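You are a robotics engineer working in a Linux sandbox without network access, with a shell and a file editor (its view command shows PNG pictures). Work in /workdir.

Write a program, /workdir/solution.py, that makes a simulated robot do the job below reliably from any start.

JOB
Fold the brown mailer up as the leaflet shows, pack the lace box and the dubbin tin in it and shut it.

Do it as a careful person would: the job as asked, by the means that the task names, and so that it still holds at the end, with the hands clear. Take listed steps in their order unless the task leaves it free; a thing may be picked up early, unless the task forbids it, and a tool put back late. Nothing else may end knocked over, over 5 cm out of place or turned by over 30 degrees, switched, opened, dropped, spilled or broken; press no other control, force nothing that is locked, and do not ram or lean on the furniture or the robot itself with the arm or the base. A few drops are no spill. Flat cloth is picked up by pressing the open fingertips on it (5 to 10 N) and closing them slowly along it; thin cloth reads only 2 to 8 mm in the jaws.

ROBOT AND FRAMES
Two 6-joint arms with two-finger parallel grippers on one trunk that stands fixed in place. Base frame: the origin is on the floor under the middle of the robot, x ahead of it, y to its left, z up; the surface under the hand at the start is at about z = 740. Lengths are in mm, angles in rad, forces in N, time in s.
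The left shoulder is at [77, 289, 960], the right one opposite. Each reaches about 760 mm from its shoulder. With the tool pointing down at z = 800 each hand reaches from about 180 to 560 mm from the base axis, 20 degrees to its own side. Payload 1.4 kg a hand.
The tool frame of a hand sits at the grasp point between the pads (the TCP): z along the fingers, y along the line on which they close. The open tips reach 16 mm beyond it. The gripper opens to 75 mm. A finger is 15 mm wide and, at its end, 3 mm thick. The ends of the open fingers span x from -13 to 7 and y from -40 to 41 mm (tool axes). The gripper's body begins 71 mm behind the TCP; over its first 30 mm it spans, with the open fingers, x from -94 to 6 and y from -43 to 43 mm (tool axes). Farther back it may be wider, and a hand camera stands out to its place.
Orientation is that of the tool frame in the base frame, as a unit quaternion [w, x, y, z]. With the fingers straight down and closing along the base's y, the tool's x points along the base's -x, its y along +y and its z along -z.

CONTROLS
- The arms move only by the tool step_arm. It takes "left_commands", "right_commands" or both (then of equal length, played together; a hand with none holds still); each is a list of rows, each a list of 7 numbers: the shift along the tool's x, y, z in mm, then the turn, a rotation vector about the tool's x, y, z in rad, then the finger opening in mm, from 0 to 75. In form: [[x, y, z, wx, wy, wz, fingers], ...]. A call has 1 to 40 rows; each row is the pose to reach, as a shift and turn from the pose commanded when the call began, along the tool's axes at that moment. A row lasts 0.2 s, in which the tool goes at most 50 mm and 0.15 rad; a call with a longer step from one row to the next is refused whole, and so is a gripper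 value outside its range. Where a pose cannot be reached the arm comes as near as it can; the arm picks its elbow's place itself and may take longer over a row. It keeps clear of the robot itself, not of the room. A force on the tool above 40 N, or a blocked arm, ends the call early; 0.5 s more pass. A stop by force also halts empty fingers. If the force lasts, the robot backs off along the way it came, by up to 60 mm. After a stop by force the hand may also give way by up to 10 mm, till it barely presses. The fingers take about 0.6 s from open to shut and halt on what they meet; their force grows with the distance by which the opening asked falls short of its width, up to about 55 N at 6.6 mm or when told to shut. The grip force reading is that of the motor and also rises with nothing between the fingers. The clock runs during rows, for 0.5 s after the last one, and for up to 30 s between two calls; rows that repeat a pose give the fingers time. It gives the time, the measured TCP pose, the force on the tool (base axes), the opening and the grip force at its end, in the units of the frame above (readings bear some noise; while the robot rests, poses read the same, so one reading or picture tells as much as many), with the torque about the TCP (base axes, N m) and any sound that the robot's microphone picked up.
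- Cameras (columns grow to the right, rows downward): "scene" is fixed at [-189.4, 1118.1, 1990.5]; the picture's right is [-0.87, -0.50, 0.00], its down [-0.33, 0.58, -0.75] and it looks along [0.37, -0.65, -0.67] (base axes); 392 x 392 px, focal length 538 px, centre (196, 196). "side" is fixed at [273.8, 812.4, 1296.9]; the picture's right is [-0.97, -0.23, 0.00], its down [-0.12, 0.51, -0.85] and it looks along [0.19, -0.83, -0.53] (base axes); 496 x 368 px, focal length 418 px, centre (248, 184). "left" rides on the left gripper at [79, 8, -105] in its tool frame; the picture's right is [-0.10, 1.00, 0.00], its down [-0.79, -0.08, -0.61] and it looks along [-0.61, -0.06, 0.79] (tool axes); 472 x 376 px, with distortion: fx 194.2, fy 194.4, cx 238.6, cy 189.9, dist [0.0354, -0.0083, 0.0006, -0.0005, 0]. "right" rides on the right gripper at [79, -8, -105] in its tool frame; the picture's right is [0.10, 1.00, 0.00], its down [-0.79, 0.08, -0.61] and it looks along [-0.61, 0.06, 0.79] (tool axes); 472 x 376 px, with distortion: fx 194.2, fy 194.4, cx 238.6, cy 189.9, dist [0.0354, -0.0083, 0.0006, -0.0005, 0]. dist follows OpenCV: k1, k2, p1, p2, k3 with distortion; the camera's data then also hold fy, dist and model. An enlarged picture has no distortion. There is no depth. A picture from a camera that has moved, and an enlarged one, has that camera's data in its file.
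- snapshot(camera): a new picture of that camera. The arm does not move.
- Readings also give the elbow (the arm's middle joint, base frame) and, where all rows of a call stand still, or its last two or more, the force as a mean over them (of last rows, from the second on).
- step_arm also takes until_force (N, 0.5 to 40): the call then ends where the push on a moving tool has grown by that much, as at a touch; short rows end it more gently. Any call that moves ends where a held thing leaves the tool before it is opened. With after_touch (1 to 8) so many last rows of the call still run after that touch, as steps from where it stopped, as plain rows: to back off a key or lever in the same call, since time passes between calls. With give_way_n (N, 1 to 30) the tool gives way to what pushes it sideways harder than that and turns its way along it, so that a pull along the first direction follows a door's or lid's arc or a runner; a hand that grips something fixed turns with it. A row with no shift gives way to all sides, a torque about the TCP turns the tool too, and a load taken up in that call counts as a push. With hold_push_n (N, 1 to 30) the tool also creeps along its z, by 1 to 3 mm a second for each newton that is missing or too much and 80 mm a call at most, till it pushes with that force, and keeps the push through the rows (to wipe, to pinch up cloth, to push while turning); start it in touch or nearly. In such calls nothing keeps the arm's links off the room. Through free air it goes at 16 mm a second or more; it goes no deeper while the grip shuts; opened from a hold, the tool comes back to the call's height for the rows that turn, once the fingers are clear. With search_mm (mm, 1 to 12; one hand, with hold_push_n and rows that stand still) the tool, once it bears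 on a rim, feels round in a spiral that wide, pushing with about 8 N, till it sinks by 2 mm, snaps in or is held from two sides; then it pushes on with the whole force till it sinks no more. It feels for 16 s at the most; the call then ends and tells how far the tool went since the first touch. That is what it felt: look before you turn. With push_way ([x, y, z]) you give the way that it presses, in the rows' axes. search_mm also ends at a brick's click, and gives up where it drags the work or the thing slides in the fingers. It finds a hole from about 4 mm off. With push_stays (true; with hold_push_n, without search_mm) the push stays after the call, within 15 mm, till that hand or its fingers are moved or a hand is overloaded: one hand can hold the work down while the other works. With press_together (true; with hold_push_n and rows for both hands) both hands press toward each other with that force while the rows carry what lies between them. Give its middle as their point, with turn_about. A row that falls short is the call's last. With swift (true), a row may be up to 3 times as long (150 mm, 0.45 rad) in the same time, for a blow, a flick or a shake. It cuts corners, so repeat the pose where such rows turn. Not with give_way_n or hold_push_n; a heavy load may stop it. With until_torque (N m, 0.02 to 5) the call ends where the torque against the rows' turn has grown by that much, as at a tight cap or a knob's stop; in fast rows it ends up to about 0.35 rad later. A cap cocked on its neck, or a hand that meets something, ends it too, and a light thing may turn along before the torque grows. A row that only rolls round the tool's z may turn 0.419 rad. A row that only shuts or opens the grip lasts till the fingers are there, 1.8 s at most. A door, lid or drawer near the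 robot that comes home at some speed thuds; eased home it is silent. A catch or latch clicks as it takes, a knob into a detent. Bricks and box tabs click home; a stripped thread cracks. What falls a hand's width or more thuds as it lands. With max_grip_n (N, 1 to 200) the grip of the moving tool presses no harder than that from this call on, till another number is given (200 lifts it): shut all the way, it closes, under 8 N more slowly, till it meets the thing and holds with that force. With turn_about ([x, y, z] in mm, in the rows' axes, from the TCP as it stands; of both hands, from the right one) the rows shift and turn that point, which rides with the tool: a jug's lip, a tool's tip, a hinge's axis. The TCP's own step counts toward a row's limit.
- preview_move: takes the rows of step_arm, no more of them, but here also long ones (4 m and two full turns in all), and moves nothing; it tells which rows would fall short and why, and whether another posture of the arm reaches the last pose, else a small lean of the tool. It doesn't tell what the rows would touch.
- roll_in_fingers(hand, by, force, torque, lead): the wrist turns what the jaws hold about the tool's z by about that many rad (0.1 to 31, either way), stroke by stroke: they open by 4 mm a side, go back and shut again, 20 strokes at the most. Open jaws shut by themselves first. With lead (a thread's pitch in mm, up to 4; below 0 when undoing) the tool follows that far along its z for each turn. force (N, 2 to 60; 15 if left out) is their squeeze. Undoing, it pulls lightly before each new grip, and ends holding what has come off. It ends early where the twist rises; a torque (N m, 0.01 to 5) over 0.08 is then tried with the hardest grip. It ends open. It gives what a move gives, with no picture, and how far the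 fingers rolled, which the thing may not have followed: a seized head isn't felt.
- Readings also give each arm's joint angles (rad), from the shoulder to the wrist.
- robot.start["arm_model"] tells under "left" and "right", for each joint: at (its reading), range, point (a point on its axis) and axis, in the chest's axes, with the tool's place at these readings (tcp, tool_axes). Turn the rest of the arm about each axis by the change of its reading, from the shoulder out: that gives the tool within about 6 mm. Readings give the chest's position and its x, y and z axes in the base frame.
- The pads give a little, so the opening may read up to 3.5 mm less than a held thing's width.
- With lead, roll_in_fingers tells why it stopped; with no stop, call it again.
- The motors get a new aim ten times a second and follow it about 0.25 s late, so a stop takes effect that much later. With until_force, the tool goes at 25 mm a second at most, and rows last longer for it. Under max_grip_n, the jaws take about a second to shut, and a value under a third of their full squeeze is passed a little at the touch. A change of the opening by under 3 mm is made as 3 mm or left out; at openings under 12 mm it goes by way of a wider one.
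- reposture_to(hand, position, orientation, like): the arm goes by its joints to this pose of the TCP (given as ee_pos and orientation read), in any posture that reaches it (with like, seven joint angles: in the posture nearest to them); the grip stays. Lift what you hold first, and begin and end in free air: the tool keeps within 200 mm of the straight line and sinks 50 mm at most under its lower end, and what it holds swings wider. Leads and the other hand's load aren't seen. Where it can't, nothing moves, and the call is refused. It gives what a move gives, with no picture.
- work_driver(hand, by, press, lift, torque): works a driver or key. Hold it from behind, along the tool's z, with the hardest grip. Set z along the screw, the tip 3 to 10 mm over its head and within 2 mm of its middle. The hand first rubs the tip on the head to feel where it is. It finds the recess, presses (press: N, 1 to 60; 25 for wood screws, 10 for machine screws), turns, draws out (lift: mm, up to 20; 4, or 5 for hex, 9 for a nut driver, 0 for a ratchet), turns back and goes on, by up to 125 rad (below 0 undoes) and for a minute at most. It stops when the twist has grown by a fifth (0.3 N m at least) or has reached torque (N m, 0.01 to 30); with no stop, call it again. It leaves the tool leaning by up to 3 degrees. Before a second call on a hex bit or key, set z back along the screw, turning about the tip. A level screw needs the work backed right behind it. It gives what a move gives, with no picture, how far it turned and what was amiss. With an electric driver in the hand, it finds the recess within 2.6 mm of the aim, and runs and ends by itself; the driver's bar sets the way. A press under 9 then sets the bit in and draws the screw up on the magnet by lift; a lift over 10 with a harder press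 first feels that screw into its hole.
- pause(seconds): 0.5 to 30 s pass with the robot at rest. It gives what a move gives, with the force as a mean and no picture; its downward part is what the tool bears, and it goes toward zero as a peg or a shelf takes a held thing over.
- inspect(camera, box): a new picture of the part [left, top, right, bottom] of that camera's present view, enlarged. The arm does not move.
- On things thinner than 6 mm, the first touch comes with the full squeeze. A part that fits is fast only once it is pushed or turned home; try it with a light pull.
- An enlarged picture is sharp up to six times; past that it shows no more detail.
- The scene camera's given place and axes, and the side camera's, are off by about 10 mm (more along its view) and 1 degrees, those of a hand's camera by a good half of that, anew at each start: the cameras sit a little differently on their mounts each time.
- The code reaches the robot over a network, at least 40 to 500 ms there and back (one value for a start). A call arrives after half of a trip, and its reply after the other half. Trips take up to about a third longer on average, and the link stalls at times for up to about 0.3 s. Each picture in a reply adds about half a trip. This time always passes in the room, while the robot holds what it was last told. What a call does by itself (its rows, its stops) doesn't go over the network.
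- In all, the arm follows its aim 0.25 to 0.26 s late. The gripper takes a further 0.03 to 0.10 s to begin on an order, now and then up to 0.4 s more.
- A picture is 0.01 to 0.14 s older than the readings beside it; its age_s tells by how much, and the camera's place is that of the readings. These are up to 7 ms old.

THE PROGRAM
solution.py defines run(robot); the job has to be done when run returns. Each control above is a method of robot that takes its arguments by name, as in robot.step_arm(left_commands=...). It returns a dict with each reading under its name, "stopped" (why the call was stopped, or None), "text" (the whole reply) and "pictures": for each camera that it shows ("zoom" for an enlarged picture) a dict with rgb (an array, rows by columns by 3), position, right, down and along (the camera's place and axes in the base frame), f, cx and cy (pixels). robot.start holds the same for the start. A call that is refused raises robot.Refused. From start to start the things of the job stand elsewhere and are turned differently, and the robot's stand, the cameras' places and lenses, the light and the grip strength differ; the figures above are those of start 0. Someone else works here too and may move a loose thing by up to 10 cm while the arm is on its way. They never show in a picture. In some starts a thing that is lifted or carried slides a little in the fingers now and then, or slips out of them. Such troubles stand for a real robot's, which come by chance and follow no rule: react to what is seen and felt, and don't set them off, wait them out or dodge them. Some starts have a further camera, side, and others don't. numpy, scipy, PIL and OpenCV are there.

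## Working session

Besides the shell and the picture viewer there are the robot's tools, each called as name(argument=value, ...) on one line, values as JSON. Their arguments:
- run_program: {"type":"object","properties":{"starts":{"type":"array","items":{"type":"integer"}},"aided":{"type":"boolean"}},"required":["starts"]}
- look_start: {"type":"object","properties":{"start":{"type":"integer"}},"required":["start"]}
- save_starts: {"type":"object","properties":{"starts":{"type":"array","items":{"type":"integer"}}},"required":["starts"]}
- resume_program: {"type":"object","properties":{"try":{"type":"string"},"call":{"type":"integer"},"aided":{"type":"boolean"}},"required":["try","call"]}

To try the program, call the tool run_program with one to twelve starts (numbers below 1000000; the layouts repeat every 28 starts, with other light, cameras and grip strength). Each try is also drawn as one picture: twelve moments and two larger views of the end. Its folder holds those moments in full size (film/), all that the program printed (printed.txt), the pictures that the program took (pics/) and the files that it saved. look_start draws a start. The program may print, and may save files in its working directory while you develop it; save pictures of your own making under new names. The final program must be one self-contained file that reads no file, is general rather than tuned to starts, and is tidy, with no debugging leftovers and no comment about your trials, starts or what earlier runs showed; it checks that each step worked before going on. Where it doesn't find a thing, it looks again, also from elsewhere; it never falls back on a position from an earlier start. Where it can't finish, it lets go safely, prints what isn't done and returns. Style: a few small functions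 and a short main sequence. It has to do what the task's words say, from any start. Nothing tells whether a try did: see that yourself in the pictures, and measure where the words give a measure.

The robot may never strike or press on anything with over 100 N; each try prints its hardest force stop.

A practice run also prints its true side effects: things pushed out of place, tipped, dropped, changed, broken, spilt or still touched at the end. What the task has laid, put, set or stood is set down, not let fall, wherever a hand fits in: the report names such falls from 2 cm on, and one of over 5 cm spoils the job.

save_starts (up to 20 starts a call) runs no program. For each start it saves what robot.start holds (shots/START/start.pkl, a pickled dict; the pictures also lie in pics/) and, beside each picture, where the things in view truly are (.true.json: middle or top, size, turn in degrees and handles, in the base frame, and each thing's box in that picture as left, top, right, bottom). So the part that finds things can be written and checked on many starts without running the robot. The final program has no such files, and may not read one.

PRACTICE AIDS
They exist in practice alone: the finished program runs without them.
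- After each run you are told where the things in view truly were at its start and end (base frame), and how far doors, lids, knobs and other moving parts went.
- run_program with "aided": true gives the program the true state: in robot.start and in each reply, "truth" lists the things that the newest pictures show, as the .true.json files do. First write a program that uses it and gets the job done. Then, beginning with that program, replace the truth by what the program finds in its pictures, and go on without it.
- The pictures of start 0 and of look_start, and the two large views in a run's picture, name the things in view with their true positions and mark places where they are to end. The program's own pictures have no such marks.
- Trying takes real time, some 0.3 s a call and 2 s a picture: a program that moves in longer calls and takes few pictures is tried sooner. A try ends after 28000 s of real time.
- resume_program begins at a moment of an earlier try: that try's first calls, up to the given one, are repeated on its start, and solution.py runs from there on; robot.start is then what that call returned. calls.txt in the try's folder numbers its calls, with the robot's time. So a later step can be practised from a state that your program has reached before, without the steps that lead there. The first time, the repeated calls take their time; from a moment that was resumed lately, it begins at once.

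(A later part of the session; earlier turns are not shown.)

```bash
cd /workdir && cat src/f_bench.py
```

```text
# ---------------------------------------------------------------- working on the mailer

class Bench(Rig):
    """The arms and the mailer. Places are measured from the middle of the mailer's floor, along those of its axes
    that point most nearly to the moving hand's own side (x) and away from the robot (y)."""

    def __init__(self, robot):
        super().__init__(robot)
        self.M, self.angles, self.series, self.near, self.far = on_table([400, 50, 0]), {}, [], None, None

    @property
    def frame(self):
        return self.M @ pose(R=rz(-90 - 90 * round(heading(self.M) / 90)))

    @property
    def lid_hand(self):
        """The hand on whose side the lid lies."""
        return 'left' if abs(heading(self.M)) < 90 else 'right'

    def spot(self, h, p, tilt, force=(0, 0, 0), pad=0.):
        """The pose that puts the fingertips, or the pad this far outward of their middle, at p, pressing with this force."""
        point = np.array([0, pad * SIDE[h], 0])
        T = self.frame @ hand(h, p, *tilt) @ pose(-point)
        return self.arms[h].pressing(T, self.frame[:3, :3] @ (np.array(force) * [-SIDE[h], 1, 1]), point)

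    def where(self, h, pad=0.):
        return apply(inv(self.frame) @ self.at(h), (0, pad * SIDE[h], 0)) * [-SIDE[h], 1, 1]

    def push(self, h):
        """The force with which the hand pushes."""
        return self.force(h) @ self.frame[:3, :3] * [SIDE[h], -1, -1]

    def travel(self, poses, gaps=None):
        """Swings the hands through free air."""
        self.move({h: self.arms[h].swing(self.arms[h].target(), T) for h, T in poses.items()}, gaps, step=45, turn=.14)
        for h in poses:
            if self.arms[h].adrift:
                self.resettle(h)

    def rise(self, heights):
        self.move({h: pose((0, 0, up)) @ self.at(h) for h, up in heights.items()}, step=20)

    def hold(self, h, p, tilt, newtons, height=50, brace=0):
        """Comes down on the card and pins it to the table."""
        p = np.array([*p, 0.][:3])
        self.travel({h: self.spot(h, p + [0, 0, height], tilt)}, {h: 0})
        self.move({h: self.spot(h, p + [0, 0, 12], tilt)}, step=20)
        for n in np.arange(0, newtons + 10, 3.):
            self.move({h: self.spot(h, p + [0, 0, 3], tilt, (-brace * n / newtons, 0, -n))}, step=4)
            if -self.push(h)[2] > newtons - 2:
                break

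    def lead(self, h, stages, near=3., most=12):
        """Leads the hand through stages (pose, gap), making up for the lag of the soft arm, unless it meets a firm stop."""
        lag = np.zeros(3)
        for T, gap in stages:
            for _ in range(3):
                self.move({h: pose(lag) @ T}, {h: gap}, step=8, turn=.08)
                miss = (T - self.at(h))[:3, 3]
                if norm(self.push(h)) > most:
                    return False
                if norm(miss) < near:
                    break
                lag = np.clip(lag + .7 * miss, -14, 14)
            log(self, f'lead lag{lag}', h)  #dev
        return True

    def measure(self, hands, doubt=None, near=600):
        """Updates the mailer's place and the doubted crease angles from the hands' cameras; gives the views."""
        views = [(c, self.eye(c)) for c in map(self.look, hands)]
        self.M, self.angles, self.spread = fit_mailer(views, self.M, self.angles, doubt or {}, near)
        return views

    def survey(self, doubt=None):
        """Takes both hands to the sides and measures the mailer from there."""
        self.travel({h: self.spot(h, (200, -30, 130), (15,)) for h in SIDE})
        return self.measure(SIDE, doubt)


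def pin(bench, h, p, up=0., force=(0, 0, 0)):
    """The leaning fingertip over the place p of the table, turned so that the hand stays in reach."""
    swing = SIDE[h] * np.clip((p[0] - 380) * .3, -45, 30)
    return bench.arms[h].pressing(on_table([*p[:2], swing - 90]) @ hand(h, (0, 0, up), 40), np.array(force))


def slide(bench, shift):
    """Slides the flat blank under one fingertip."""
    start = apply(bench.M, (0, 20, 0))
    h = 'left' if start[1] + shift[1] / 2 > 0 else 'right'
    line = start + np.outer(np.linspace(0, 1, int(norm(shift) / 10) + 2), [*shift, 0])
    force = np.array([*(4 * shift / norm(shift)), -10])
    bench.travel({h: pin(bench, h, start, 40), OTHER[h]: aside(OTHER[h])}, {h: 0})
    bench.move({h: [pin(bench, h, start, up) for up in (20, 6)] + [pin(bench, h, start, 0, (0, 0, -n)) for n in (1, 5, 10)] +
                [pin(bench, h, p, 0, force) for p in line] + [pin(bench, h, line[-1], 0, force * k) for k in (1, .6, .2)] +
                [pin(bench, h, line[-1], up) for up in (15, 50)]}, step=40)
    bench.M = pose((*shift, 0)) @ bench.M


def best_stroke(M, turn, near, far):
    """The hand and the arc along which it can turn the blank the farthest by pushing one of its edges."""
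    P, N = rim(OUTLINE, 8)
    best = (0, 0)
    for p, n in zip(P, N):
        lever, start = np.sign(turn) * np.cross(n, p)[2], p + 12 * n
        if lever > 150 and cv2.pointPolygonTest(OUTLINE.astype(np.float32), tuple(start[:2]), True) < -11:
            arc = np.array([M[:3, 3] + rz(a) @ M[:3, :3] @ start for a in np.linspace(0, turn + 4 * np.sign(turn), int(abs(turn) / 3) + 3)])
            for h, s in SIDE.items():
                fine = (arc[:, 0] > max(240, near + 12)) & (arc[:, 0] < min(563, far - 60))
                fine &= (s * (arc[:, 1] - M[1, 3]) > 70) & (norm(arc[:, :2] - [60, 300 * s], axis=1) < 540)
                count = np.cumprod(fine).sum()
                if (count, lever) > best[:2]:
                    best = count, lever, h, arc[:count]
    return best[2:]


def swivel(bench, turn):
    """Turns the flat blank about one fingertip, which pins its middle, by pushing an edge with the other."""
    h, arc = best_stroke(bench.M, turn, bench.near, bench.far)
    o, middle = OTHER[h], bench.M[:3, 3]

    def at(p, up, force=(0, 0, 0)):
        T = on_table([*p[:2], -90]) @ hand(h, (0, 0, up), 8, np.interp(p[0], (260, 400, 550), (-10, 0, 30)), 35)
        return bench.arms[h].pressing(T, np.array(force))

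    pull = np.gradient(arc, axis=0)
    pull = 3 * pull / norm(pull, axis=1)[:, None] - [0, 0, 3]
    pushes = [at(arc[0], up) for up in (25, 10, 2, -3)] + [at(p, -3, f) for p, f in zip(arc[[0, *range(len(arc))]], [(0, 0, -3), *pull])]
    pins = [pin(bench, o, middle, up) for up in (20, 6)] + [pin(bench, o, middle, 0, (0, 0, -n)) for n in np.minimum(7, 1 + 3 * np.arange(len(pushes) - 2))]
    bench.travel({h: at(arc[0], 50), o: pin(bench, o, middle, 40)}, {h: 0, o: 0})
    bench.move({h: pushes + [at(arc[-1], up) for up in (-3, -3, 10, 50)], o: pins + [pins[-1]] + [pin(bench, o, middle, up) for up in (0, 15, 50)]}, step=45)


def lookout(bench, h, out=150):
    """A pose beside the mailer from which the hand's camera sees it."""
    x, y = np.clip(bench.M[:2, 3], [340, -60], [420, 120])
    return on_table([x, y, -90]) @ hand(h, (out, -30, 130), 15)


def find_blank(bench):
    """Finds the flat blank with the hands' cameras; failing that, from farther off and with the scene camera too."""
    for out, cameras in ((150, SIDE), (280, [*SIDE, 'scene'])):
        bench.travel({h: lookout(bench, h, out) for h in SIDE})
        views = [(c, bench.eye(c)) for c in map(bench.look, cameras)]
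        M, share = search_blank(views)
        print(f'   blank {share:.2f}', M[:2, 3], heading(M))  #dev
        if share > .45:
            bench.M = fit_mailer(views[:2], M, {}, {})[0] if bench.series else M
            return
    raise Failed('the flat mailer is not to be seen')


VIEWS = [((110, -40, 130), 0, 0, 0), ((60, 10, 90), 35, 0, 0), ((30, -30, 90), 45, 0, 70), ((60, -20, 110), 10, 25, 100),
         ((40, -60, 100), 0, 35, 40), ((90, 0, 80), 20, -15, 20), ((110, 20, 90), 20, 0, -50), ((20, 0, 70), 25, -5, 40)]


def aside(h):
    return pose((320, SIDE[h] * 380, 920), DOWN)


def sight_blank(bench, h):
    """Views of the flat blank from several sides."""
    arm, views = bench.arms[h], []
    middle = on_table([*np.clip(bench.M[:2, 3], [370, -60], [430, 110]), -90])
    for T in (middle @ hand(h, *view) for view in VIEWS):
        if arm.solve(T)[1] > .08:
            bench.move({h: arm.swing(arm.target(), T)}, step=40, rest=2)
            c = bench.look(h)
            E = bench.eye(c)
            M = search_blank([(c, E)], heading(bench.M) + np.arange(-8, 9, 4))[0]
            fit = (M is not None and fit_outline(c, inv(E) @ M)) or fit_outline(c, inv(E) @ bench.M)
            views += [(c, *fit)] if fit else []
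    bench.travel({h: aside(h)})
    return views


def take_bearings(bench):
    """Calibrates the arms and their cameras on the flat blank, and sees how much room the table has."""
    for _ in range(3):
        bench.travel({h: aside(h) for h in SIDE}, {h: 75 for h in SIDE})
        left, right = sight_blank(bench, 'left'), sight_blank(bench, 'right')
        if min(len(left), len(right)) >= 3:
            M, misses = calibrate(bench, bench.series + [left + right])
            print('   bearings', len(left), len(right), M[:2, 3], heading(M), misses)  #dev
            if np.mean(misses < 2.5) > .75:
                bench.series.append([view for view, miss in zip(left + right, misses) if miss < 2.5])
                bench.M = M if misses.max() < 2.5 else calibrate(bench, bench.series)[0]
                bench.near, bench.far = free_stretch([(c, bench.eye(c)) for views in bench.series for c, _, _ in views])
                return
        find_blank(bench)
    raise Failed('the cameras could not be calibrated on the flat mailer')


def lay_out(bench):
    """Brings the flat blank between the hands with its lid to one side, keeping it off the leaflet."""
    s = SIDE[bench.lid_hand]
    for _ in range(16):
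        turn = wrap(90 - 90 * s - heading(bench.M))
        extent = max((OUTLINE @ rz(heading(bench.M) + a)[0, :2]).max() for a in np.linspace(0, turn, 20))
        shift = [np.clip(bench.far - 18 - extent, 280 if abs(turn) > 20 else 332, 370), -40 * s] - bench.M[:2, 3]
        log(bench, f'lay {shift} {turn:.0f} far {bench.far} near {bench.near}')  #dev
        if norm(shift) > (14 if abs(turn) < 5 else 40) or shift[0] < -15:
            slide(bench, shift)
        elif abs(turn) >= 5:
            swivel(bench, turn)
        else:
            return
        find_blank(bench)
    raise Failed('the flat mailer would not slide into place')


def polar(hinge, r, angle, under=0., y=0.):
    """The point of a flap that is r from its hinge (x, z) and so far under it, and the way in which the flap rises."""
    s, c = np.sin(np.radians(angle)), np.cos(np.radians(angle))
    return np.array([hinge[0] + r * c + under * s, y, hinge[1] + r * s - under * c]), np.array([-s, 0, c])


def prise(bench, h, hinge, edge, y, lean, push):
    """The pad of the outer finger pushes a flap's edge toward its hinge and carries it up, till it slips off."""
    def at(p, force=(0, 0, 0)):
        return bench.spot(h, p, (lean,), force, 37.5)

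    def arc(angle):
        p, up = polar((hinge, low), edge - hinge, angle, y=y)
        return at(p, up * min(4, angle / 4) + np.array([-up[2], 0, up[0]]) * push * (1 - angle / 150))

    bench.travel({h: at((edge + 9, y, 45))}, {h: 75})
    bench.move({h: [at((edge + 9, y, z)) for z in (20, 8, 3, -1, -3, -5, -6)]}, rest=1)
    low = bench.where(h, 37.5)[2]
    bench.move({h: [at((edge, y, low), (-4, 0, -1)), at((edge, y, low), (-push, 0, -2))]}, step=5)
    for first in (0, 18, 36):
        bench.move({h: [arc(first + angle) for angle in (6, 12, 18)]}, step=3.5)
        p = bench.where(h, 37.5)
        print('   arc', first + 18, p, bench.push(h))  #dev
        if np.hypot(p[0] - hinge, p[2] - low) < edge - hinge - 12:
            break
    bench.move({h: [at(p + [2, 0, 0]), at((edge + 12, y, p[2] + 5)), at((edge + 20, y, 70))]}, step=15)


def raise_flap(bench, h, name, hinge, edge, y):
    """Creases a flap that lies flat, until the fingertips fit under it."""
    for lean, push in [(8, 24), (30, 14)] * 3:
        prise(bench, h, hinge, edge, y, lean, push)
        bench.travel({h: bench.spot(h, (edge - 25, -10, 85), (40, 20))}, {h: 0})
        bench.angles[name] = 8
        bench.measure((h,), {name: 11}, 260)
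        if bench.angles[name] > 8:
            return
    raise Failed(f'the {name} flap would not come off the table')
```

```bash
cd /workdir && cat src/g_fold.py src/h_lid.py
```

```text
# ---------------------------------------------------------------- folding

AXIS = -CARD / 2


def sweep(bench, h, arc, hinge=59, y=0, tilt=(53,), step=12, rest=0):
    """Leads the shut fingertips round a crease; the arc lists radius, angle and the crease's moment in N mm."""
    path = []
    for r, angle, moment in arc:
        p, up = polar((hinge, AXIS), r, angle, np.interp(angle, [0, 30, 100, 140], [0, 4.5, 4.5, 1]), y)
        path.append(bench.spot(h, p, tilt, up * moment / r))
    bench.move({h: path}, step=step, rest=rest)


def overfold(bench, h, first, y):
    """Folds a wall far past upright, so that it springs back to about upright."""
    sweep(bench, h, [(51, angle, 260) for angle in np.linspace(first, 130, 8)], y=y)
    for k in range(16):
        sweep(bench, h, [(52, min(136 + 3.5 * k, 160), 300 + 70 * k)], y=y, step=3)
        x, _, z = bench.where(h)
        if np.degrees(np.arctan2(z - AXIS, x - 59)) > 152.5 or norm(bench.push(h)) > 32:
            break
    bench.robot.pause(seconds=8)
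    note(bench, f'overfold {k}', h)  #dev
    sweep(bench, h, [(49, angle, 0) for angle in (150, 125, 100, 80, 65)], y=y, step=20)
    bench.move({h: [bench.spot(h, (170, y, 35), (50,)), bench.spot(h, (230, y, 60), (40,)), bench.spot(h, (240, y, 120), (30,))]})


def crease_ends(bench, lid, front):
    """Lifts the front wall and the tuck off the table; lid and front are the hands on those sides."""
    bench.travel({front: bench.spot(front, (200, -30, 130), (15,))})
    bench.hold(lid, (30, -20), (40,), 28, brace=6)
    raise_flap(bench, front, 'front', 59, 121.7, -30)
    bench.rise({lid: 80})
    bench.travel({lid: bench.spot(lid, (300, -30, 130), (15,))})
    bench.hold(front, (-140, 0), (40,), 28, 70, 6)
    raise_flap(bench, lid, 'tuck', 236.4, 293.5, 0)
    bench.rise({front: 80})


def fold_back(bench, h):
    """The fingertips go under the tuck and raise lid and back wall as one; then they fold the wall alone,
    while the holding hand turns the lid back and out of the way."""
    o, tilt = OTHER[h], (14,)
    bench.hold(o, (28, 0), tilt, 20, 70)
    bench.travel({h: bench.spot(h, (305, 0, 40), (53,))}, {h: 0})
    bench.move({h: bench.spot(h, (300, 0, 3), (53,))}, step=12)
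    sweep(bench, h, [(222, 1, 0), (218, 8, 0), (210, 15, 100), (200, 25, 200), (192, 35, 260)] +
          [(187, angle, 260) for angle in np.linspace(47, 108, 6)], rest=12)
    log(bench, 'pass 1', h)  #dev
    sweep(bench, h, [(190, angle, 0) for angle in (90, 72, 55, 40)], step=25)
    bench.move({h: [bench.spot(h, p, (53,)) for p in ((220, 0, 90), (170, 0, 20), (115, 0, 16))]}, step=20)
    log(bench, 'under', h)  #dev
    overfold(bench, h, 40, 0)
    bench.move({o: [bench.spot(o, p, tilt) for p in ((28, 0, 3), (35, 0, 50), (160, 0, 110))]})


def fold_front(bench, h):
    """The other hand comes over the lid and pins the floor; this one folds the front wall."""
    o, tilt = OTHER[h], (0, 20)
    bench.travel({o: bench.spot(o, (240, -20, 250), (0, 30)), h: bench.spot(h, (220, -25, 110), (45,))})
    bench.move({o: [bench.spot(o, (10, -20, 250), (0, 30)), bench.spot(o, (10, -10, 60), tilt)]})
    bench.hold(o, (26, -10), tilt, 20, 30)
    log(bench, 'held', o)  #dev
    bench.travel({h: bench.spot(h, (140, -25, 45), (53,))}, {h: 0})
    bench.move({h: [bench.spot(h, p, (53,)) for p in ((130, -25, 4), (112, -25, 4))]}, step=12)
    overfold(bench, h, 22, -25)
    bench.move({o: [bench.spot(o, p, tilt) for p in ((26, -10, 3), (10, -10, 40), (0, -10, 110))]})


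def turn_round(bench, h):
    """Takes the front wall between the fingers and turns the mailer till its lid is away from the robot."""
    tilt, goal = (0, 15), on_table([np.clip(bench.far - 200, 370, 380), 0, -90])
    bench.travel({h: bench.spot(h, (-70, -35, 100), tilt), OTHER[h]: bench.spot(OTHER[h], (300, -30, 160), (20,))}, {h: 45})
    bench.move({h: [bench.spot(h, p, tilt) for p in ((-70, -35, 50), (-61, -35, 38))]}, step=15, rest=1)
    bench.move({}, {h: 0}, rest=6, max_grip_n=25)
    log(bench, 'pinched', h)  #dev
    grip = inv(bench.M) @ bench.arms[h].target()
    bench.move({h: [pose((0, 0, 1)) @ between(bench.M, goal, t) @ grip for t in np.linspace(.1, 1, 10)]}, turn=.1, rest=2)
    bench.M = goal
    bench.move({}, {h: 45}, rest=2, max_grip_n=200)
    bench.rise({h: 80})


PIN = (10, 15)


def pin_floor(bench, h, p, lean=PIN[0], brace=0):
    """Pins the floor; the hand's body also keeps the lid from coming forward."""
    bench.hold(h, p, (lean, PIN[1]), 23, 130, brace)


def unpin_floor(bench, h):
    x, y, _ = bench.where(h)
    bench.move({h: [bench.spot(h, p, PIN) for p in ((x, y, 3), (x, -15, 40), (x, -30, 135), (x, -50, 170), (200, -40, 170))]})


EAR_WAY = [(175, 114, 25), (126, 111, 14), (138, 82, 11), (138, 60, 11), (130, 42, 16), (118, 30, 21), (102, 24, 23), (84, 24, 20), (68, 28, 18), (57, 36, 18)]
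EAR_TILTS = {-1: [(50, 12, 90)] * 6 + [(50, 5, 90), (48, -3, 86), (46, -9, 80), (45, -12, 78)],
             1: [(54, 6, 35)] * 6 + [(54, 10, 45), (52, 13, 62), (50, 16, 82), (50, 17, 95)]}


def fold_ears(bench, h):
    """One fingertip leads each ear round its crease and far past square, so that it springs back to about square.
    It pushes low and rises as it goes, which keeps the ear from rubbing on the side flap."""
    for s, tilts in EAR_TILTS.items():
        way = [bench.spot(h, (x, s * y, z), tilt, (0, s * (x < 60), 0)) for (x, y, z), tilt in zip(EAR_WAY, tilts)]
        bench.travel({h: bench.spot(h, (200, s * 110, 70), tilts[0])}, {h: 0})
        bench.move({h: way[:5]}, step=12)
        log(bench, f'{s} ear half', h)  #dev
        bench.move({h: way[5:]}, step=12, rest=20)
        note(bench, f'{s} ear', h)  #dev
        bench.move({h: [bench.spot(h, (x, s * y, z), tilts[-2]) for x, y, z in ((76, 29, 25), (104, 30, 45), (130, 25, 85), (180, 10, 120))]}, step=15)
        log(bench, f'{s} ear off', h)  #dev


def square_walls(bench, h):
    """Nudges the front wall and, by a wing of the lid, the back wall until their ears stand on the floor."""
    for way, tilt in (([(170, -90, 110), (72, -88, 48), (72, -59, 46), (72, -88, 48), (170, -90, 110)], (50, 12, 90)),
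                      ([(190, 150, 135), (122, 150, 122), (122, 100, 122), (122, 135, 122), (190, 135, 135)], (50, 15, 0))):
        bench.travel({h: bench.spot(h, way[0], tilt)}, {h: 0})
        bench.move({h: [bench.spot(h, p, tilt) for p in way[1:3]]}, step=12)
        log(bench, 'nudge', h)  #dev
        bench.move({h: [bench.spot(h, p, tilt) for p in way[3:]]}, step=12)
        note(bench, 'nudged', h)  #dev


def straddle(bench, h, stages):
    """Leads the inner fingertip through places (x, z, lean, gap, push down) by a side wall, making up for the arm's softness."""
    lag = np.zeros(3)
    for x, z, lean, gap, down in stages:
        goal = np.array([x, -10, z])
        for _ in range(3):
            bench.move({h: bench.spot(h, goal + lag, (lean, 20), (0, 0, -down), -gap / 2)}, {h: gap}, step=8, turn=.08)
            miss = goal - bench.where(h, -bench.reply[h + '_finger_gap'] / 2)
            if norm(miss[::2]) < 2 or norm(bench.push(h)) > 12:
                break
            lag = np.clip(lag + .7 * miss, -12, 12)
        log(bench, f'jaw {x} {z} lag{lag}', h, -gap / 2)  #dev
        if norm(bench.push(h)) > 20:
            return False
    return True


def roll_side(bench, h):
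    """Folds the outer wall up against the ears, rolls the inner wall over them with the open jaws and pinches it upright."""
    tilt = (50, 20)
    bench.travel({h: bench.spot(h, (250, -10, 45), tilt)}, {h: 0})
    bench.move({h: bench.spot(h, (240, -10, 4), tilt)}, step=12)
    sweep(bench, h, [(108, angle, 100) for angle in (3, 12, 25, 40, 55)] + [(98, 68, 100)], 98.3, -10, tilt)
    bench.move({h: bench.spot(h, (126, -10, 88), (44, 20), pad=-20)}, {h: 40}, step=12)
    note(bench, 'side up', h, -20)  #dev
    if straddle(bench, h, ((100, 85, 40, 40, 0), (88, 82, 40, 40, 1), (80, 75, 40, 40, 4), (76, 66, 40, 40, 5), (73, 58, 40, 40, 4),
                           (71, 51, 37, 37, 4), (71, 43, 28, 34, 4), (73, 34, 15, 30, 3), (72, 26, 6, 33, 1), (70, 19, 0, 36, 0))):
        seat_tabs(bench, h)
    bench.rise({h: 70})


def seat_tabs(bench, h):
    """Pinches the rolled wall upright, then eases the grip while pushing down, so that the pads stroke its tabs into their slots."""
    tilt, clicks = (0, 20), bench.clicks
    bench.move({h: [bench.spot(h, (95, -10, z), tilt) for z in (19, 22)]}, {h: 0}, step=3, rest=6)
    log(bench, 'pinched', h)  #dev
    for grip in (200, 26, 19, 13):
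        bench.move({h: bench.spot(h, (95, -10, 21), tilt, (0, 0, -22))}, step=3, rest=3, max_grip_n=grip)
        log(bench, f'grip {grip}', h)  #dev
        if bench.clicks >= clicks + 2:
            break
    bench.move({h: bench.spot(h, bench.where(h), tilt)}, step=5)
    bench.move({}, {h: 30}, rest=3, max_grip_n=200)


def press_home(bench, h, clicks):
    """Presses on the rolled wall's top until it is level and so many clicks have been heard."""
    tilt = (50, 12)
    bench.move({h: bench.spot(h, (76, 0, 82), tilt)}, {h: 0})
    for n in (0, 10, 20, 25, 29, 33, 37):
        bench.move({h: bench.spot(h, (76, 0, 61), tilt, (n / 5, 0, -n))}, step=3, rest=1)
        log(bench, f'press {n}', h)  #dev
        if -bench.push(h)[2] > (15 if bench.clicks >= clicks else 28):
            break
    bench.move({h: [bench.spot(h, p, tilt) for p in ((76, 0, 64), (76, 0, 80), (150, 0, 120))]}, step=12)


# ---------------------------------------------------------------- the lid

OPEN = -27


def lid_point(lid, along, depth, x=0.):
    """The place that lies so far along the lid from its hinge and so far in front of it; lid is its angle from upright."""
    s, c = np.sin(np.radians(lid)), np.cos(np.radians(lid))
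    return np.array([x, 59 - along * s - depth * c, 61.5 + along * c - depth * s])


def tuck_point(lid, tuck, r, x, behind=0.):
    s, c = np.sin(np.radians(tuck)), np.cos(np.radians(tuck))
    return lid_point(lid, 114.4 + r * c + behind * s, r * s - behind * c, x)


def astride(bench, h, p, slope, back=0., pad=0.):
    """The pose in which the jaws, coming from the side, straddle a panel that slopes forward by so much from upright."""
    return bench.frame @ pose(p * [-SIDE[h], 1, 1], rx(slope)) @ hand(h, (0, 0, 0), 60, 0, 90) @ pose((0, -pad * SIDE[h], -back))


def crease_wing(bench, h, tight=15):
    """The near finger sweeps a wing round onto the lid, and the jaws pinch it down, so that it springs back to square."""
    def jaws(x, depth, gap):
        return astride(bench, h, lid_point(OPEN, 58, depth, x), np.interp(x, (78, 110, 170), (-28, -16, -2)), pad=-gap / 2), gap

    bench.travel({h: jaws(190, -5, 56)[0]}, {h: 56})
    bench.move({h: [jaws(165, -20, 56)[0], jaws(126, -18, 56)[0]]}, step=14)
    if bench.lead(h, [jaws(122, 8, 56), jaws(110, 24, 56), jaws(94, 32, 56), jaws(78, 33, 56), jaws(70, 33, 40), jaws(54, 29, 34)]):
        bench.move({h: jaws(54, tight - 1.5, tight)[0]}, {h: tight}, step=5, rest=22)
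        note(bench, 'pinched', h)  #dev
    bench.move({h: jaws(60, 36, 48)[0]}, {h: 48}, step=8)
    bench.move({h: [jaws(x, 36, 48)[0] for x in (110, 190)]}, step=14)
    note(bench, 'wing off', h)  #dev


def crease_tuck(bench, h):
    """Takes the tuck by its corner and folds it past square."""
    def grip(lid, tuck, back=0):
        return astride(bench, h, tuck_point(lid, tuck, 28, 63), max(lid + tuck, back / 8 - 5), back)

    bench.travel({h: grip(OPEN, 12, 75)}, {h: 56})
    bench.move({h: grip(OPEN, 12)}, step=14, rest=1)
    bench.move({}, {h: 0}, rest=6, max_grip_n=25)
    log(bench, 'gripped', h)  #dev
    bench.move({h: [grip(lid, tuck) for lid, tuck in zip(np.linspace(OPEN, -38, 9), np.linspace(12, 108, 9))]}, turn=.1, rest=16)
    note(bench, 'folded', h)  #dev
    bench.move({h: [grip(-35, 86), grip(-30, 62)]}, turn=.1)
    bench.move({}, {h: 40}, rest=3, max_grip_n=200)
    bench.move({h: grip(-30, 62, 90)}, step=14)
    note(bench, 'tuck off', h)  #dev


def lower_lid(bench, h):
    """Pushes the lid half way down, which takes its wings inside the side walls."""
    tilt = (55, 0)
    bench.travel({h: bench.spot(h, lid_point(OPEN, 92, -30, 150), tilt)}, {h: 0})
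    bench.move({h: bench.spot(h, lid_point(OPEN, 92, -30, 50), tilt)}, step=16)
    for lid in (-20, 0, 15, 30, 45, 60):
        bench.move({h: bench.spot(h, lid_point(lid, 92, -5, 50), tilt)}, step=9)
        log(bench, f'lid {lid}', h)  #dev
    bench.move({h: [bench.spot(h, lid_point(35, 100, -25, x), tilt) for x in (60, 130)]}, step=14)
    note(bench, 'let go', h)  #dev


def tuck_in(bench, h, x=-35):
    """The open jaws straddle the lid's front crease: one finger folds the tuck under, the other lowers the lid."""
    def jaws(lid, tuck):
        gap = np.interp(tuck, (75, 113), (75, 43))
        return bench.spot(h, tuck_point(lid, tuck, 33, x, 2), (14, max(lid + tuck / 2 - 90, 5), 90), pad=-gap / 2), gap

    def on_lid(lid, gap, newtons=0):
        return bench.spot(h, lid_point(lid, 85, -3, x + lid - 70), (14, 15, 90), (0, 0, -newtons), gap / 2)

    bench.travel({h: pose((0, 0, 20)) @ jaws(25, 50)[0]}, {h: 75})
    bench.lead(h, [jaws(*angles) for angles in ((38, 60), (52, 66), (53, 82), (53, 98), (53, 113), (60, 113), (68, 113))])
    bench.move({h: on_lid(70, 43)}, step=7)
    note(bench, 'turned', h, 21.5)  #dev
    bench.move({h: on_lid(71, 70)}, {h: 70}, step=5)
    for lid, n in ((80, 0), (90, 3), (90, 12)):
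        bench.move({h: on_lid(lid, 70, n)}, step=5, rest=3)
        log(bench, f'press {lid} {n}', h, 35)  #dev
    bench.move({h: [on_lid(89, 70), pose((0, 0, 90)) @ on_lid(89, 70)]}, step=12)
    note(bench, 'off', h)  #dev


def pin_wall(bench, h):
    bench.hold(h, (94, 0, 61), (50, 5), 22, 45)
```

```bash
cd /workdir && cat src/i_pack.py src/w_main.py src/dev.py src/x_all.py; cat t2.py kit.py t.py
```

```text
# ---------------------------------------------------------------- packing

SEARCH = [((360, -60, 200), 0, 15, 0), ((280, -50, 210), 0, 0, -50), ((440, -50, 250), 0, 15, 50), ((360, -50, 210), 0, 0, 0)]


def above(T, up):
    return pose((0, 0, up)) @ T


def find_item(bench, item):
    """Looks for the item from one place after another."""
    h = item['hand']
    for view in SEARCH:
        bench.travel({h: on_table([400, 0, -90]) @ hand(h, *view)}, {h: 75})
        c = bench.look(h)
        X = see_item(c, bench.eye(c), item)
        if X is not None:
            return X
    raise Failed(f'the {item["name"]} is not to be seen')


def grasp_pose(bench, item, X):
    """The easiest upright grasp of the item, if there is one."""
    def ease(T):
        return min(arm.ease(T), arm.ease(above(T, 60)), .4) - .03 * abs(arm.solve(T)[0][5])

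    arm = bench.arms[item['hand']]
    T = max((X @ pose((0, 0, 4), rz(turn) @ DOWN) for turn in item['turns']), key=ease)
    return T if ease(T) > .06 else None


def draw_in(bench, item, X):
    """Slides an item that lies too near or too far for a grasp under one fingertip."""
    def at(p, up, force=(0, 0, 0)):
        x, y = p - (60, 300 * SIDE[h])
        tip = np.interp(np.hypot(x, y), (170, 330, 480, 620), (-18, 0, 18, 42))
        return bench.arms[h].pressing(on_table([*p, np.degrees(np.arctan2(y, x)) - 90]) @ hand(h, (0, 0, 16 + up), 0, tip, 20), np.array(force))

    h, start = item['hand'], X[:2, 3]
    way = (item['waits'] - start) / norm(item['waits'] - start)
    line = start + np.outer(np.linspace(0, 140, 15), way)
    bench.travel({h: at(start, 45)}, {h: 0})
    bench.move({h: [at(start, up) for up in (20, 8, 2)] + [at(start, 0, (0, 0, -n)) for n in (2, 6)] +
                [at(p, 0, (*2 * way, -6)) for p in line] + [at(line[-1], up) for up in (0, 15, 50)]})


def holds(bench, item):
    return abs(bench.reply[item['hand'] + '_finger_gap'] - item['width']) < 7


def let_go(bench, item, up):
    h = item['hand']
    bench.move({}, {h: item['width'] + 14}, rest=3, max_grip_n=200)
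    bench.move({h: above(bench.arms[h].target(), up)}, step=20)


def pick(bench, item, X):
    """Takes the item off the table, looking again from just above it."""
    h = item['hand']
    for _ in range(8):
        T = grasp_pose(bench, item, X)
        if T is None:
            draw_in(bench, item, X)
            X = find_item(bench, item)
            continue
        bench.travel({h: above(T, 55)}, {h: 75})
        c = bench.look(h)
        before, X = X, see_item(c, bench.eye(c), item)
        note(bench, f'pick {before[:2, 3]} {None if X is None else (X[:2, 3], round(heading(X)))} ' + things(bench))  #dev
        X = find_item(bench, item) if X is None else X
        T = grasp_pose(bench, item, X)
        if T is None or norm((inv(T) @ bench.at(h))[:2, 3]) > 22 or abs(heading(inv(T) @ bench.at(h))) > 35:
            continue
        if bench.lead(h, [(above(T, 25), 75), (T, 75)], 2):
            bench.move({}, {h: 0}, rest=7, max_grip_n=item['squeeze'])
            if holds(bench, item):
                return bench.move({h: above(bench.arms[h].target(), 13)}, step=7)
            bench.move({}, {h: 75}, rest=3, max_grip_n=200)
        bench.rise({h: 55})
    raise Failed(f'the {item["name"]} could not be picked up')


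def clear_away(bench, item):
    """Sets the item down to one side, unless it is out of the way already."""
    h, T = item['hand'], pose((*item['waits'], TABLE + 4), DOWN)
    for _ in range(4):
        X = find_item(bench, item)
        if abs(X[1, 3]) > 420:
            return
        pick(bench, item, X)
        if not bench.move({h: above(T, 13)}, step=20) and holds(bench, item):
            bench.move({h: above(T, -1)}, step=5, rest=1)
        let_go(bench, item, 60)
    raise Failed(f'the {item["name"]} could not be moved out of the way')


def over_box(bench, h, x, z):
    """A place on the way into the mailer; it passes in front of the lid's wing."""
    return bench.spot(h, (x, np.interp(z, (35, 85), (1, -19)), z), (0, 0, 90))


def bring_in(bench, item):
    """Carries the held item over the side wall and lowers it to the floor, allowing for how it sits in the fingers."""
    def at(x, z):
        return over_box(bench, h, x, z) @ pose(-seat), 0

    h, seat = item['hand'], np.zeros(3)
    if bench.move({h: [at(260, 13)[0], at(215, 85)[0]]}, step=20, rest=1) or not holds(bench, item):
        return
    (c, E), = bench.measure((h,))
    X = see_item(c, E, item, bench.at(h)[2, 3] - 4, .3)
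    seat = seat if X is None else np.clip(apply(inv(bench.at(h)), X[:3, 3]), -30, 30) * [1, 0, 0]
    log(bench, f'seat {seat} {X is None} ' + things(bench), h)  #dev
    if not bench.move({h: [at(x, 85)[0] for x in (190, item['way'][0])]}, step=20, rest=1) and holds(bench, item):
        bench.measure((h,))
        bench.lead(h, [at(item['way'][0], z) for z in (70, 32)] + [at(x, 11) for x in item['way']], 1.5, 8)
        bench.move({h: above(bench.arms[h].target(), -8)}, step=4, rest=1)


def pack(bench, item):
    h = item['hand']
    for _ in range(4):
        pick(bench, item, find_item(bench, item))
        bring_in(bench, item)
        let_go(bench, item, 25)
        bench.move({h: [over_box(bench, h, bench.where(h)[0], z) for z in (45, 85, 100)]}, {h: 20}, step=20, rest=1)
        (c, E), = bench.measure((h,))
        X = see_item(c, E, item, TABLE + CARD, .3)
        log(bench, f'packed {None if X is None else apply(inv(bench.M), X[:3, 3])} ' + things(bench))  #dev
        bench.move({h: over_box(bench, h, 260, 100)})
        if X is not None and (abs(apply(inv(bench.M), X[:3, 3])[:2]) < [80, 50]).all():
            return
    raise Failed(f'the {item["name"]} is not in the mailer')


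# ---------------------------------------------------------------- the job

def make_room(bench):
    find_blank(bench)
    take_bearings(bench)
    for item in (LACE_BOX, TIN):
        clear_away(bench, item)
    find_blank(bench)
    lay_out(bench)
    take_bearings(bench)


def raise_front_and_back(bench):
    h = bench.lid_hand
    crease_ends(bench, h, OTHER[h])
    fold_back(bench, h)
    fold_front(bench, OTHER[h])
    bench.angles.update(front=92, back=90, lid=-33)
    bench.measure(SIDE, {'back': 6, 'lid': 10, 'front': 6})
    turn_round(bench, h)
    bench.survey({'back': 6, 'lid': 6, 'front': 6})


def turn_ears_in(bench):
    pin_floor(bench, 'right', (22, -8), 14, 3)
    fold_ears(bench, 'left')
    unpin_floor(bench, 'right')
    bench.travel({'right': bench.spot('right', (200, -8, 150), PIN)})
    pin_floor(bench, 'left', (22, -8), 19, 6)
    fold_ears(bench, 'right')
    bench.angles.update({f'{h} {end} ear': 88 for h in SIDE for end in ('front', 'back')}, front=86, back=86)


def lock_side(bench, h):
    clicks = bench.clicks + 2
    raise_flap(bench, h, h + ' inner', 165, 229, -16)
    if h == 'right':
        square_walls(bench, h)
    roll_side(bench, h)
    press_home(bench, h, clicks)
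    note(bench, f'side {bench.clicks - clicks + 2} clicks', h)  #dev
    bench.move({h: bench.spot(h, (200, -10, 130), (30, 12))})
    bench.angles.update({f'{h} {part}': 90 for part in ('outer', 'top', 'inner')}, front=90, back=89, lid=OPEN)
    unpin_floor(bench, OTHER[h])
    bench.survey({'lid': 6})


def lock_sides(bench):
    lock_side(bench, 'right')
    pin_floor(bench, 'right', (22, 0), 19, 6)
    lock_side(bench, 'left')


def crease_lid(bench):
    for h in SIDE:
        pin_floor(bench, OTHER[h], (15, -2))
        crease_wing(bench, h)
        bench.angles[h + ' wing'] = 90
        if h == 'right':
            crease_tuck(bench, h)
            bench.angles['tuck'] = 58
        unpin_floor(bench, OTHER[h])
        bench.survey({'lid': 6, 'left wing': 11, 'right wing': 11, 'tuck': 11})


def pack_both(bench):
    for item in (LACE_BOX, TIN):
        pack(bench, item)


def shut(bench):
    bench.survey({'lid': 6, 'left wing': 6, 'right wing': 6, 'tuck': 6})
    pin_wall(bench, 'left')
    lower_lid(bench, 'right')
    tuck_in(bench, 'right')
    bench.move({'left': [bench.spot('left', p, (50, 5)) for p in ((95, -5, 63), (110, -5, 110))]})
    bench.angles.update(lid=90, tuck=90)
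    bench.survey({'lid': 11})


STEPS = [make_room, raise_front_and_back, turn_ears_in, lock_sides, crease_lid, pack_both, shut]
import pickle, os, time
np.set_printoptions(precision=1, suppress=True, linewidth=200)
LOG = []
class Spy:
    def __init__(s, robot): s.robot = robot; s.start = robot.start; s.Refused = robot.Refused; s.truth = {}; s.fresh = {}; s.n = 0
    def __getattr__(s, name):
        def f(**kw):
            r = getattr(s.robot, name)(**kw); s.n += 1
            if r.get('truth'): s.fresh = {t['name'].replace('brown mailer ', ''): t for t in r['truth']}; s.truth.update(s.fresh)
            if r.get('stopped') and 'until_force' not in kw: print('STOP', s.n, r['stopped'])
            for l in r['text'].split('\n'):
                if any(k in l for k in ('sound', 'short', 'heard')): print('  #', s.n, l[:230])
            LOG.append(dict(n=s.n, name=name, r={k: v for k, v in r.items() if k not in ('text', 'pictures')}))
            return r
        return f
_play = Rig.play
def play(self, rows, options):
    r = _play(self, rows, options); LOG[-1]['cmd'] = {h: a.command.copy() for h, a in self.arms.items()}; LOG[-1]['gap'] = {h: a.gap for h, a in self.arms.items()}; LOG[-1]['M'] = getattr(self, 'M', None); LOG[-1]['angles'] = dict(self.angles); return r
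Rig.play = play
def tipview(rig, h, w=45):
    return rig.robot.inspect(camera=h, box=[238 - int(w * 1.25), 170 - w, 238 + int(w * 1.25), 170 + w])['pictures']['zoom']
def short(n): return ''.join(w[0] for w in n.split())
def angles(rig):
    T = getattr(rig.robot, 'fresh', {}); m = T.get('brown mailer', {})
    return f"M{m.get('centre')},{m.get('yaw')},t{m.get('tilt')} " + ' '.join(f"{short(n)}={t['now']:.0f}" for n, t in sorted(T.items(), key=lambda v: short(v[0])) if 'now' in t and abs(t['now']) > .5)
def show(rig, tag='', M=None, hands=SIDE):
    I = inv(M) if M is not None else np.eye(4); o = []
    for h in hands:
        T = rig.at(h); C = rig.arms[h].target()
        o.append(f"{h[0]} p{(I@T)[:3,3]} e{I[:3,:3]@(T-C)[:3,3]} F{I[:3,:3]@rig.force(h)} g{rig.reply[h+'_finger_gap']}")
    print(f"{tag} #{rig.robot.n}", ' | '.join(o))
def zoom(rig, cam, P, rad):
    c = FIXED[cam]
    u = pixels(c, apply(inv(camera_pose(c)), P)); w = rad * c['f'] / norm(P - c['position']); H, W = c['rgb'].shape[:2]
    box = [int(np.clip(v, 0, m)) for v, m in zip([u[0] - w * W / H, u[1] - w, u[0] + w * W / H, u[1] + w], (W, H, W, H))]
    return rig.robot.inspect(camera=cam, box=box)['pictures']['zoom']
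def peek(rig, M, tag='', cam='side', rad=150, at=(0, 0, 40)):
    zoom(rig, cam, apply(M, at), rad); print(tag, f'#{rig.robot.n}', angles(rig))
def true_M(robot):
    m = [t for t in robot.start['truth'] if t['name'] == 'brown mailer'][0]
    return on_table([*m['centre'][:2], m['yaw']])
def save(rig, **kw):
    pickle.dump(dict(log=LOG, arms={h: dict(vars(a)) for h, a in rig.arms.items()}, fixed=FIXED, gains=rig.gains, room=(rig.near, rig.far), **kw), open('log.pkl', 'wb'))
import signal, hashlib, traceback
def _dog(*a): raise RuntimeError('watchdog')
def key(robot): return hashlib.md5(repr([robot.start['left_ee_pos'], robot.start['right_ee_pos'], robot.start['pictures']['scene']['position']]).encode()).hexdigest()[:8]
FIXED = {}
def run(robot):
    try: signal.signal(signal.SIGVTALRM, _dog); signal.setitimer(signal.ITIMER_VIRTUAL, 900)
    except Exception as e: print('no watchdog', e)
    G = {}; FIXED.update({c: v for c, v in robot.start.get('pictures', {}).items() if c in ('scene', 'side')})
    try: main(Spy(robot), G)
    except Exception: print('\n'.join(l for l in traceback.format_exc().split('\n') if 'File' in l or l[:1] != ' ')[-500:])
    if 'rig' in G: save(G['rig'], M=G.get('M'))
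def resume(robot, G, run, n):
    import glob
    d = pickle.load(open(glob.glob(f'/workdir/runs/{run}*')[0] + '/log.pkl', 'rb')); e = [e for e in d['log'] if 'cmd' in e and e['n'] <= n][-1]
    rig = G['rig'] = Bench.__new__(Bench); rig.robot = robot; rig.reply = e['r']; rig.arms = {}; robot.n = n; LOG.extend(v for v in d['log'] if v['n'] <= n)
    for h in SIDE:
        a = rig.arms[h] = Arm.__new__(Arm); vars(a).update(d['arms'][h]); a.command = e['cmd'][h]; a.gap = e.get('gap', {h: a.gap})[h]; a.adrift = False
    rig.gains = d.get('gains') or {k: np.ones(3) for k in ('left', 'right', 'scene', 'side')}; rig.near, rig.far = d.get('room', (250, 740)); rig.series = [[]]
    FIXED.update(d.get('fixed') or pickle.load(open('/workdir/shots/0/start.pkl', 'rb'))['pictures']); M = G['M'] = rig.M = d['M'] if e.get('M') is None else e['M']
    rig.angles = dict(e.get('angles', {})); rig.clicks = 0
    return rig, M
_look = Rig.look
def look(self, cam):
    c = _look(self, cam); LOG[-1].update(pic={k: (np.clip(v, 0, 255).astype(np.uint8) if k == 'rgb' else v) for k, v in c.items() if k != 'shades'}, eye=self.eye(c), M=self.M, angles=dict(self.angles)); return c
Rig.look = look
def rep(rig, tag, h, pad=0, look=True):
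    if look: rig.look(h)
    print(tag, f'#{rig.robot.n}', rig.where(h, pad), 'F', rig.push(h), angles(rig) if look else '')
def seen(rig, hands, doubt=None, near=600):
    t = time.process_time(); s = rig.measure(hands, doubt, near)
    print(f'  seen #{rig.robot.n}', rig.M[:2, 3], f'{heading(rig.M):.1f} s={s:.1f}', {short(k): round(v) for k, v in rig.angles.items()}, f'{time.process_time()-t:.1f}s', '| true', angles(rig))
L, R = 'left', 'right'
def park(b, hands=SIDE, x=150): b.travel({h: b.spot(h, (x, -30, 130), (15,)) for h in hands})
PEEK = [0]
def note(b, tag, h=None, pad=0):
    if PEEK[0]:
        zoom(b, 'side' if 'side' in FIXED else 'scene', apply(b.M, (0, 10, 60)), PEEK[0])
    print(tag, f'#{b.robot.n}', *((b.where(h, pad), 'F', b.push(h), f"g{b.reply[h + '_finger_gap']:.0f}") if h else ()), angles(b) if hasattr(b.robot, 'fresh') else '')

def log(b, tag, h=None, pad=0):
    print(tag, f'#{b.robot.n}', *((b.where(h, pad), 'F', b.push(h), f"g{b.reply[h + '_finger_gap']:.0f}") if h else ()), angles(b))
def things(b):
    T = b.robot.truth; m = T.get('brown mailer')
    if not m: return ''
    I = inv(on_table([*m['centre'][:2], m['yaw']]))
    return ' '.join(f"{n[:3]}{T[n]['centre']},{T[n]['yaw']},t{T[n]['tilt']} inM{apply(I, T[n]['centre'])}" for n in ('lace box', 'dubbin tin') if n in b.robot.fresh)
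_measure = Bench.measure
def measure(self, hands, doubt=None, near=600):
    v = _measure(self, hands, doubt, near); s = self.spread
    print(f'  seen #{self.robot.n}', self.M[:2, 3], f'{heading(self.M):.1f} s={s:.1f}', {short(k): round(self.angles[k]) for k in doubt or {}}, '| true', angles(self)); return v
Bench.measure = measure
def seen(rig, *a): return rig.measure(*a)
def main(robot, G):
    b = G['rig'] = Bench(robot)
    for step in STEPS:
        print('==', step.__name__, robot.n, round(b.reply['time']), f'cpu {time.process_time():.0f}'); step(b)
    print('END', robot.n, round(b.reply['time']), things(b))
exec(open('/workdir/dry.py').read())
E={f'{h} {e} ear':88 for h in SIDE for e in ('front','back')}
for lean in (10,19):
 for p,extra in (((22,-8),{}),((22,0),{'left outer':90,'left top':90,'left inner':90})):
  for lid,back in ((-27,89),(-33,80)):
    an=dict(E,front=88,back=back,lid=lid,**extra); M=on_table([380,0,-90])
    test(f'{lean} {p} {lid}',M,an,left=((*p,0),(lean,15),0),lim=20)
import glob, pickle
for f in sorted(glob.glob('/workdir/src/[a-w]_*.py')): exec(compile(open(f).read(), f, 'exec'))
exec(open('/workdir/clear.py').read())
np.set_printoptions(precision=1, suppress=True, linewidth=200)
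def Q(h, T): return solve_joints(SIDE[h], T @ inv(TIP))
def test(tag, M, angles, pic=False, lim=25, **hands):
    qs, gaps, mg = {}, {}, []
    for h in SIDE:
        p, a, gap, *c = hands.get(h, ((300, -50, 150), (10,), 0))
        qs[h], m = Q(h, M @ hand(h, p, *a) @ pose(-np.array(c[0] if c else (0, 0, 0)))); gaps[h] = gap
        if h in hands: mg.append(f'{h[0]}{m:.2f}' + ('' if m > .1 else str(qs[h])))
    d = clearances(qs, gaps, M, angles)
    print(tag, *mg, ' '.join(f'{k}={v:.0f}' for k, v in sorted(d.items(), key=lambda kv: kv[1])[:6] if v < lim))
    if pic: draw(qs, gaps, M, angles)
def worst(M, angles, hands, skip=()):
    qs, gaps, m = {}, {}, 99
    for h in SIDE:
        p, a, gap, *c = hands.get(h, ((300, -50, 150), (10,), 0))
        qs[h], mg = Q(h, M @ hand(h, p, *a) @ pose(-np.array(c[0] if c else (0, 0, 0)))); gaps[h] = gap
        if h in hands: m = min(m, mg * 100)
    d = clearances(qs, gaps, M, angles); d['reach'] = m
    for k in d:
        if 'finger-table' in k: d[k] *= 2
    return min((v, k) for k, v in d.items() if not any(s in k for s in skip))
def search(cases, x0, lo, hi, n=150, skip=(), seed=0, cap=30):
    """cases(x) -> list of (M, angles, hands)"""
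    rng = np.random.default_rng(seed); lo, hi = np.array(lo, float), np.array(hi, float)
    def f(x, bar=-1e9):
        w = (99, '')
        for c in cases(x):
            w = min(w, worst(*c, skip))
            if w[0] <= bar: break
        return w
    x = np.array(x0, float); b = f(x)
    for i in range(n):
        if b[0] >= cap: break
        y = np.clip(x + (hi - lo) * rng.normal(size=len(x)) * rng.choice([.05, .15, .4]) * (rng.random(len(x)) < .6), lo, hi); v = f(y, b[0])
        if v[0] > b[0]: x, b = y, v
    print(np.round(x), f'{b[0]:.0f}', b[1]); return x
exec(open('/workdir/dry.py').read())
import sys
def meas(s,hands=None,doubt=None,near=0):
    for k in doubt or {}: s.angles[k]=max(s.angles.get(k,0),12)
Dry.measure=meas
_hold=Bench.hold
def hold(s,h,p,tilt,newtons,height=50,brace=0): _hold(s,h,p,tilt,newtons-5,height,brace)
Dry.hold=hold
_lead=Bench.lead
def straddle(bench,h,stages):
    for x, z, lean, gap, down in stages: bench.move({h: bench.spot(h, np.array([x,-10,z]), (lean, 20), (0, 0, -down), -gap / 2)}, {h: gap}, step=8, turn=.08)
    return True
for ax,far,head in eval(sys.argv[1]):
    print('=====',ax,far,head)
    b = Dry(on_table([ax,-40 if head==0 else 40,head]),1); b.far=far; b.lim=10; b.put(left=((200, -30, 130), (15,)), right=((200, -30, 130), (15,)))
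    for step in eval(sys.argv[2]):
        if step is not raise_front_and_back: b.M=on_table([np.clip(far - 200, 370, 380), 0, -90])
        step(b)
```

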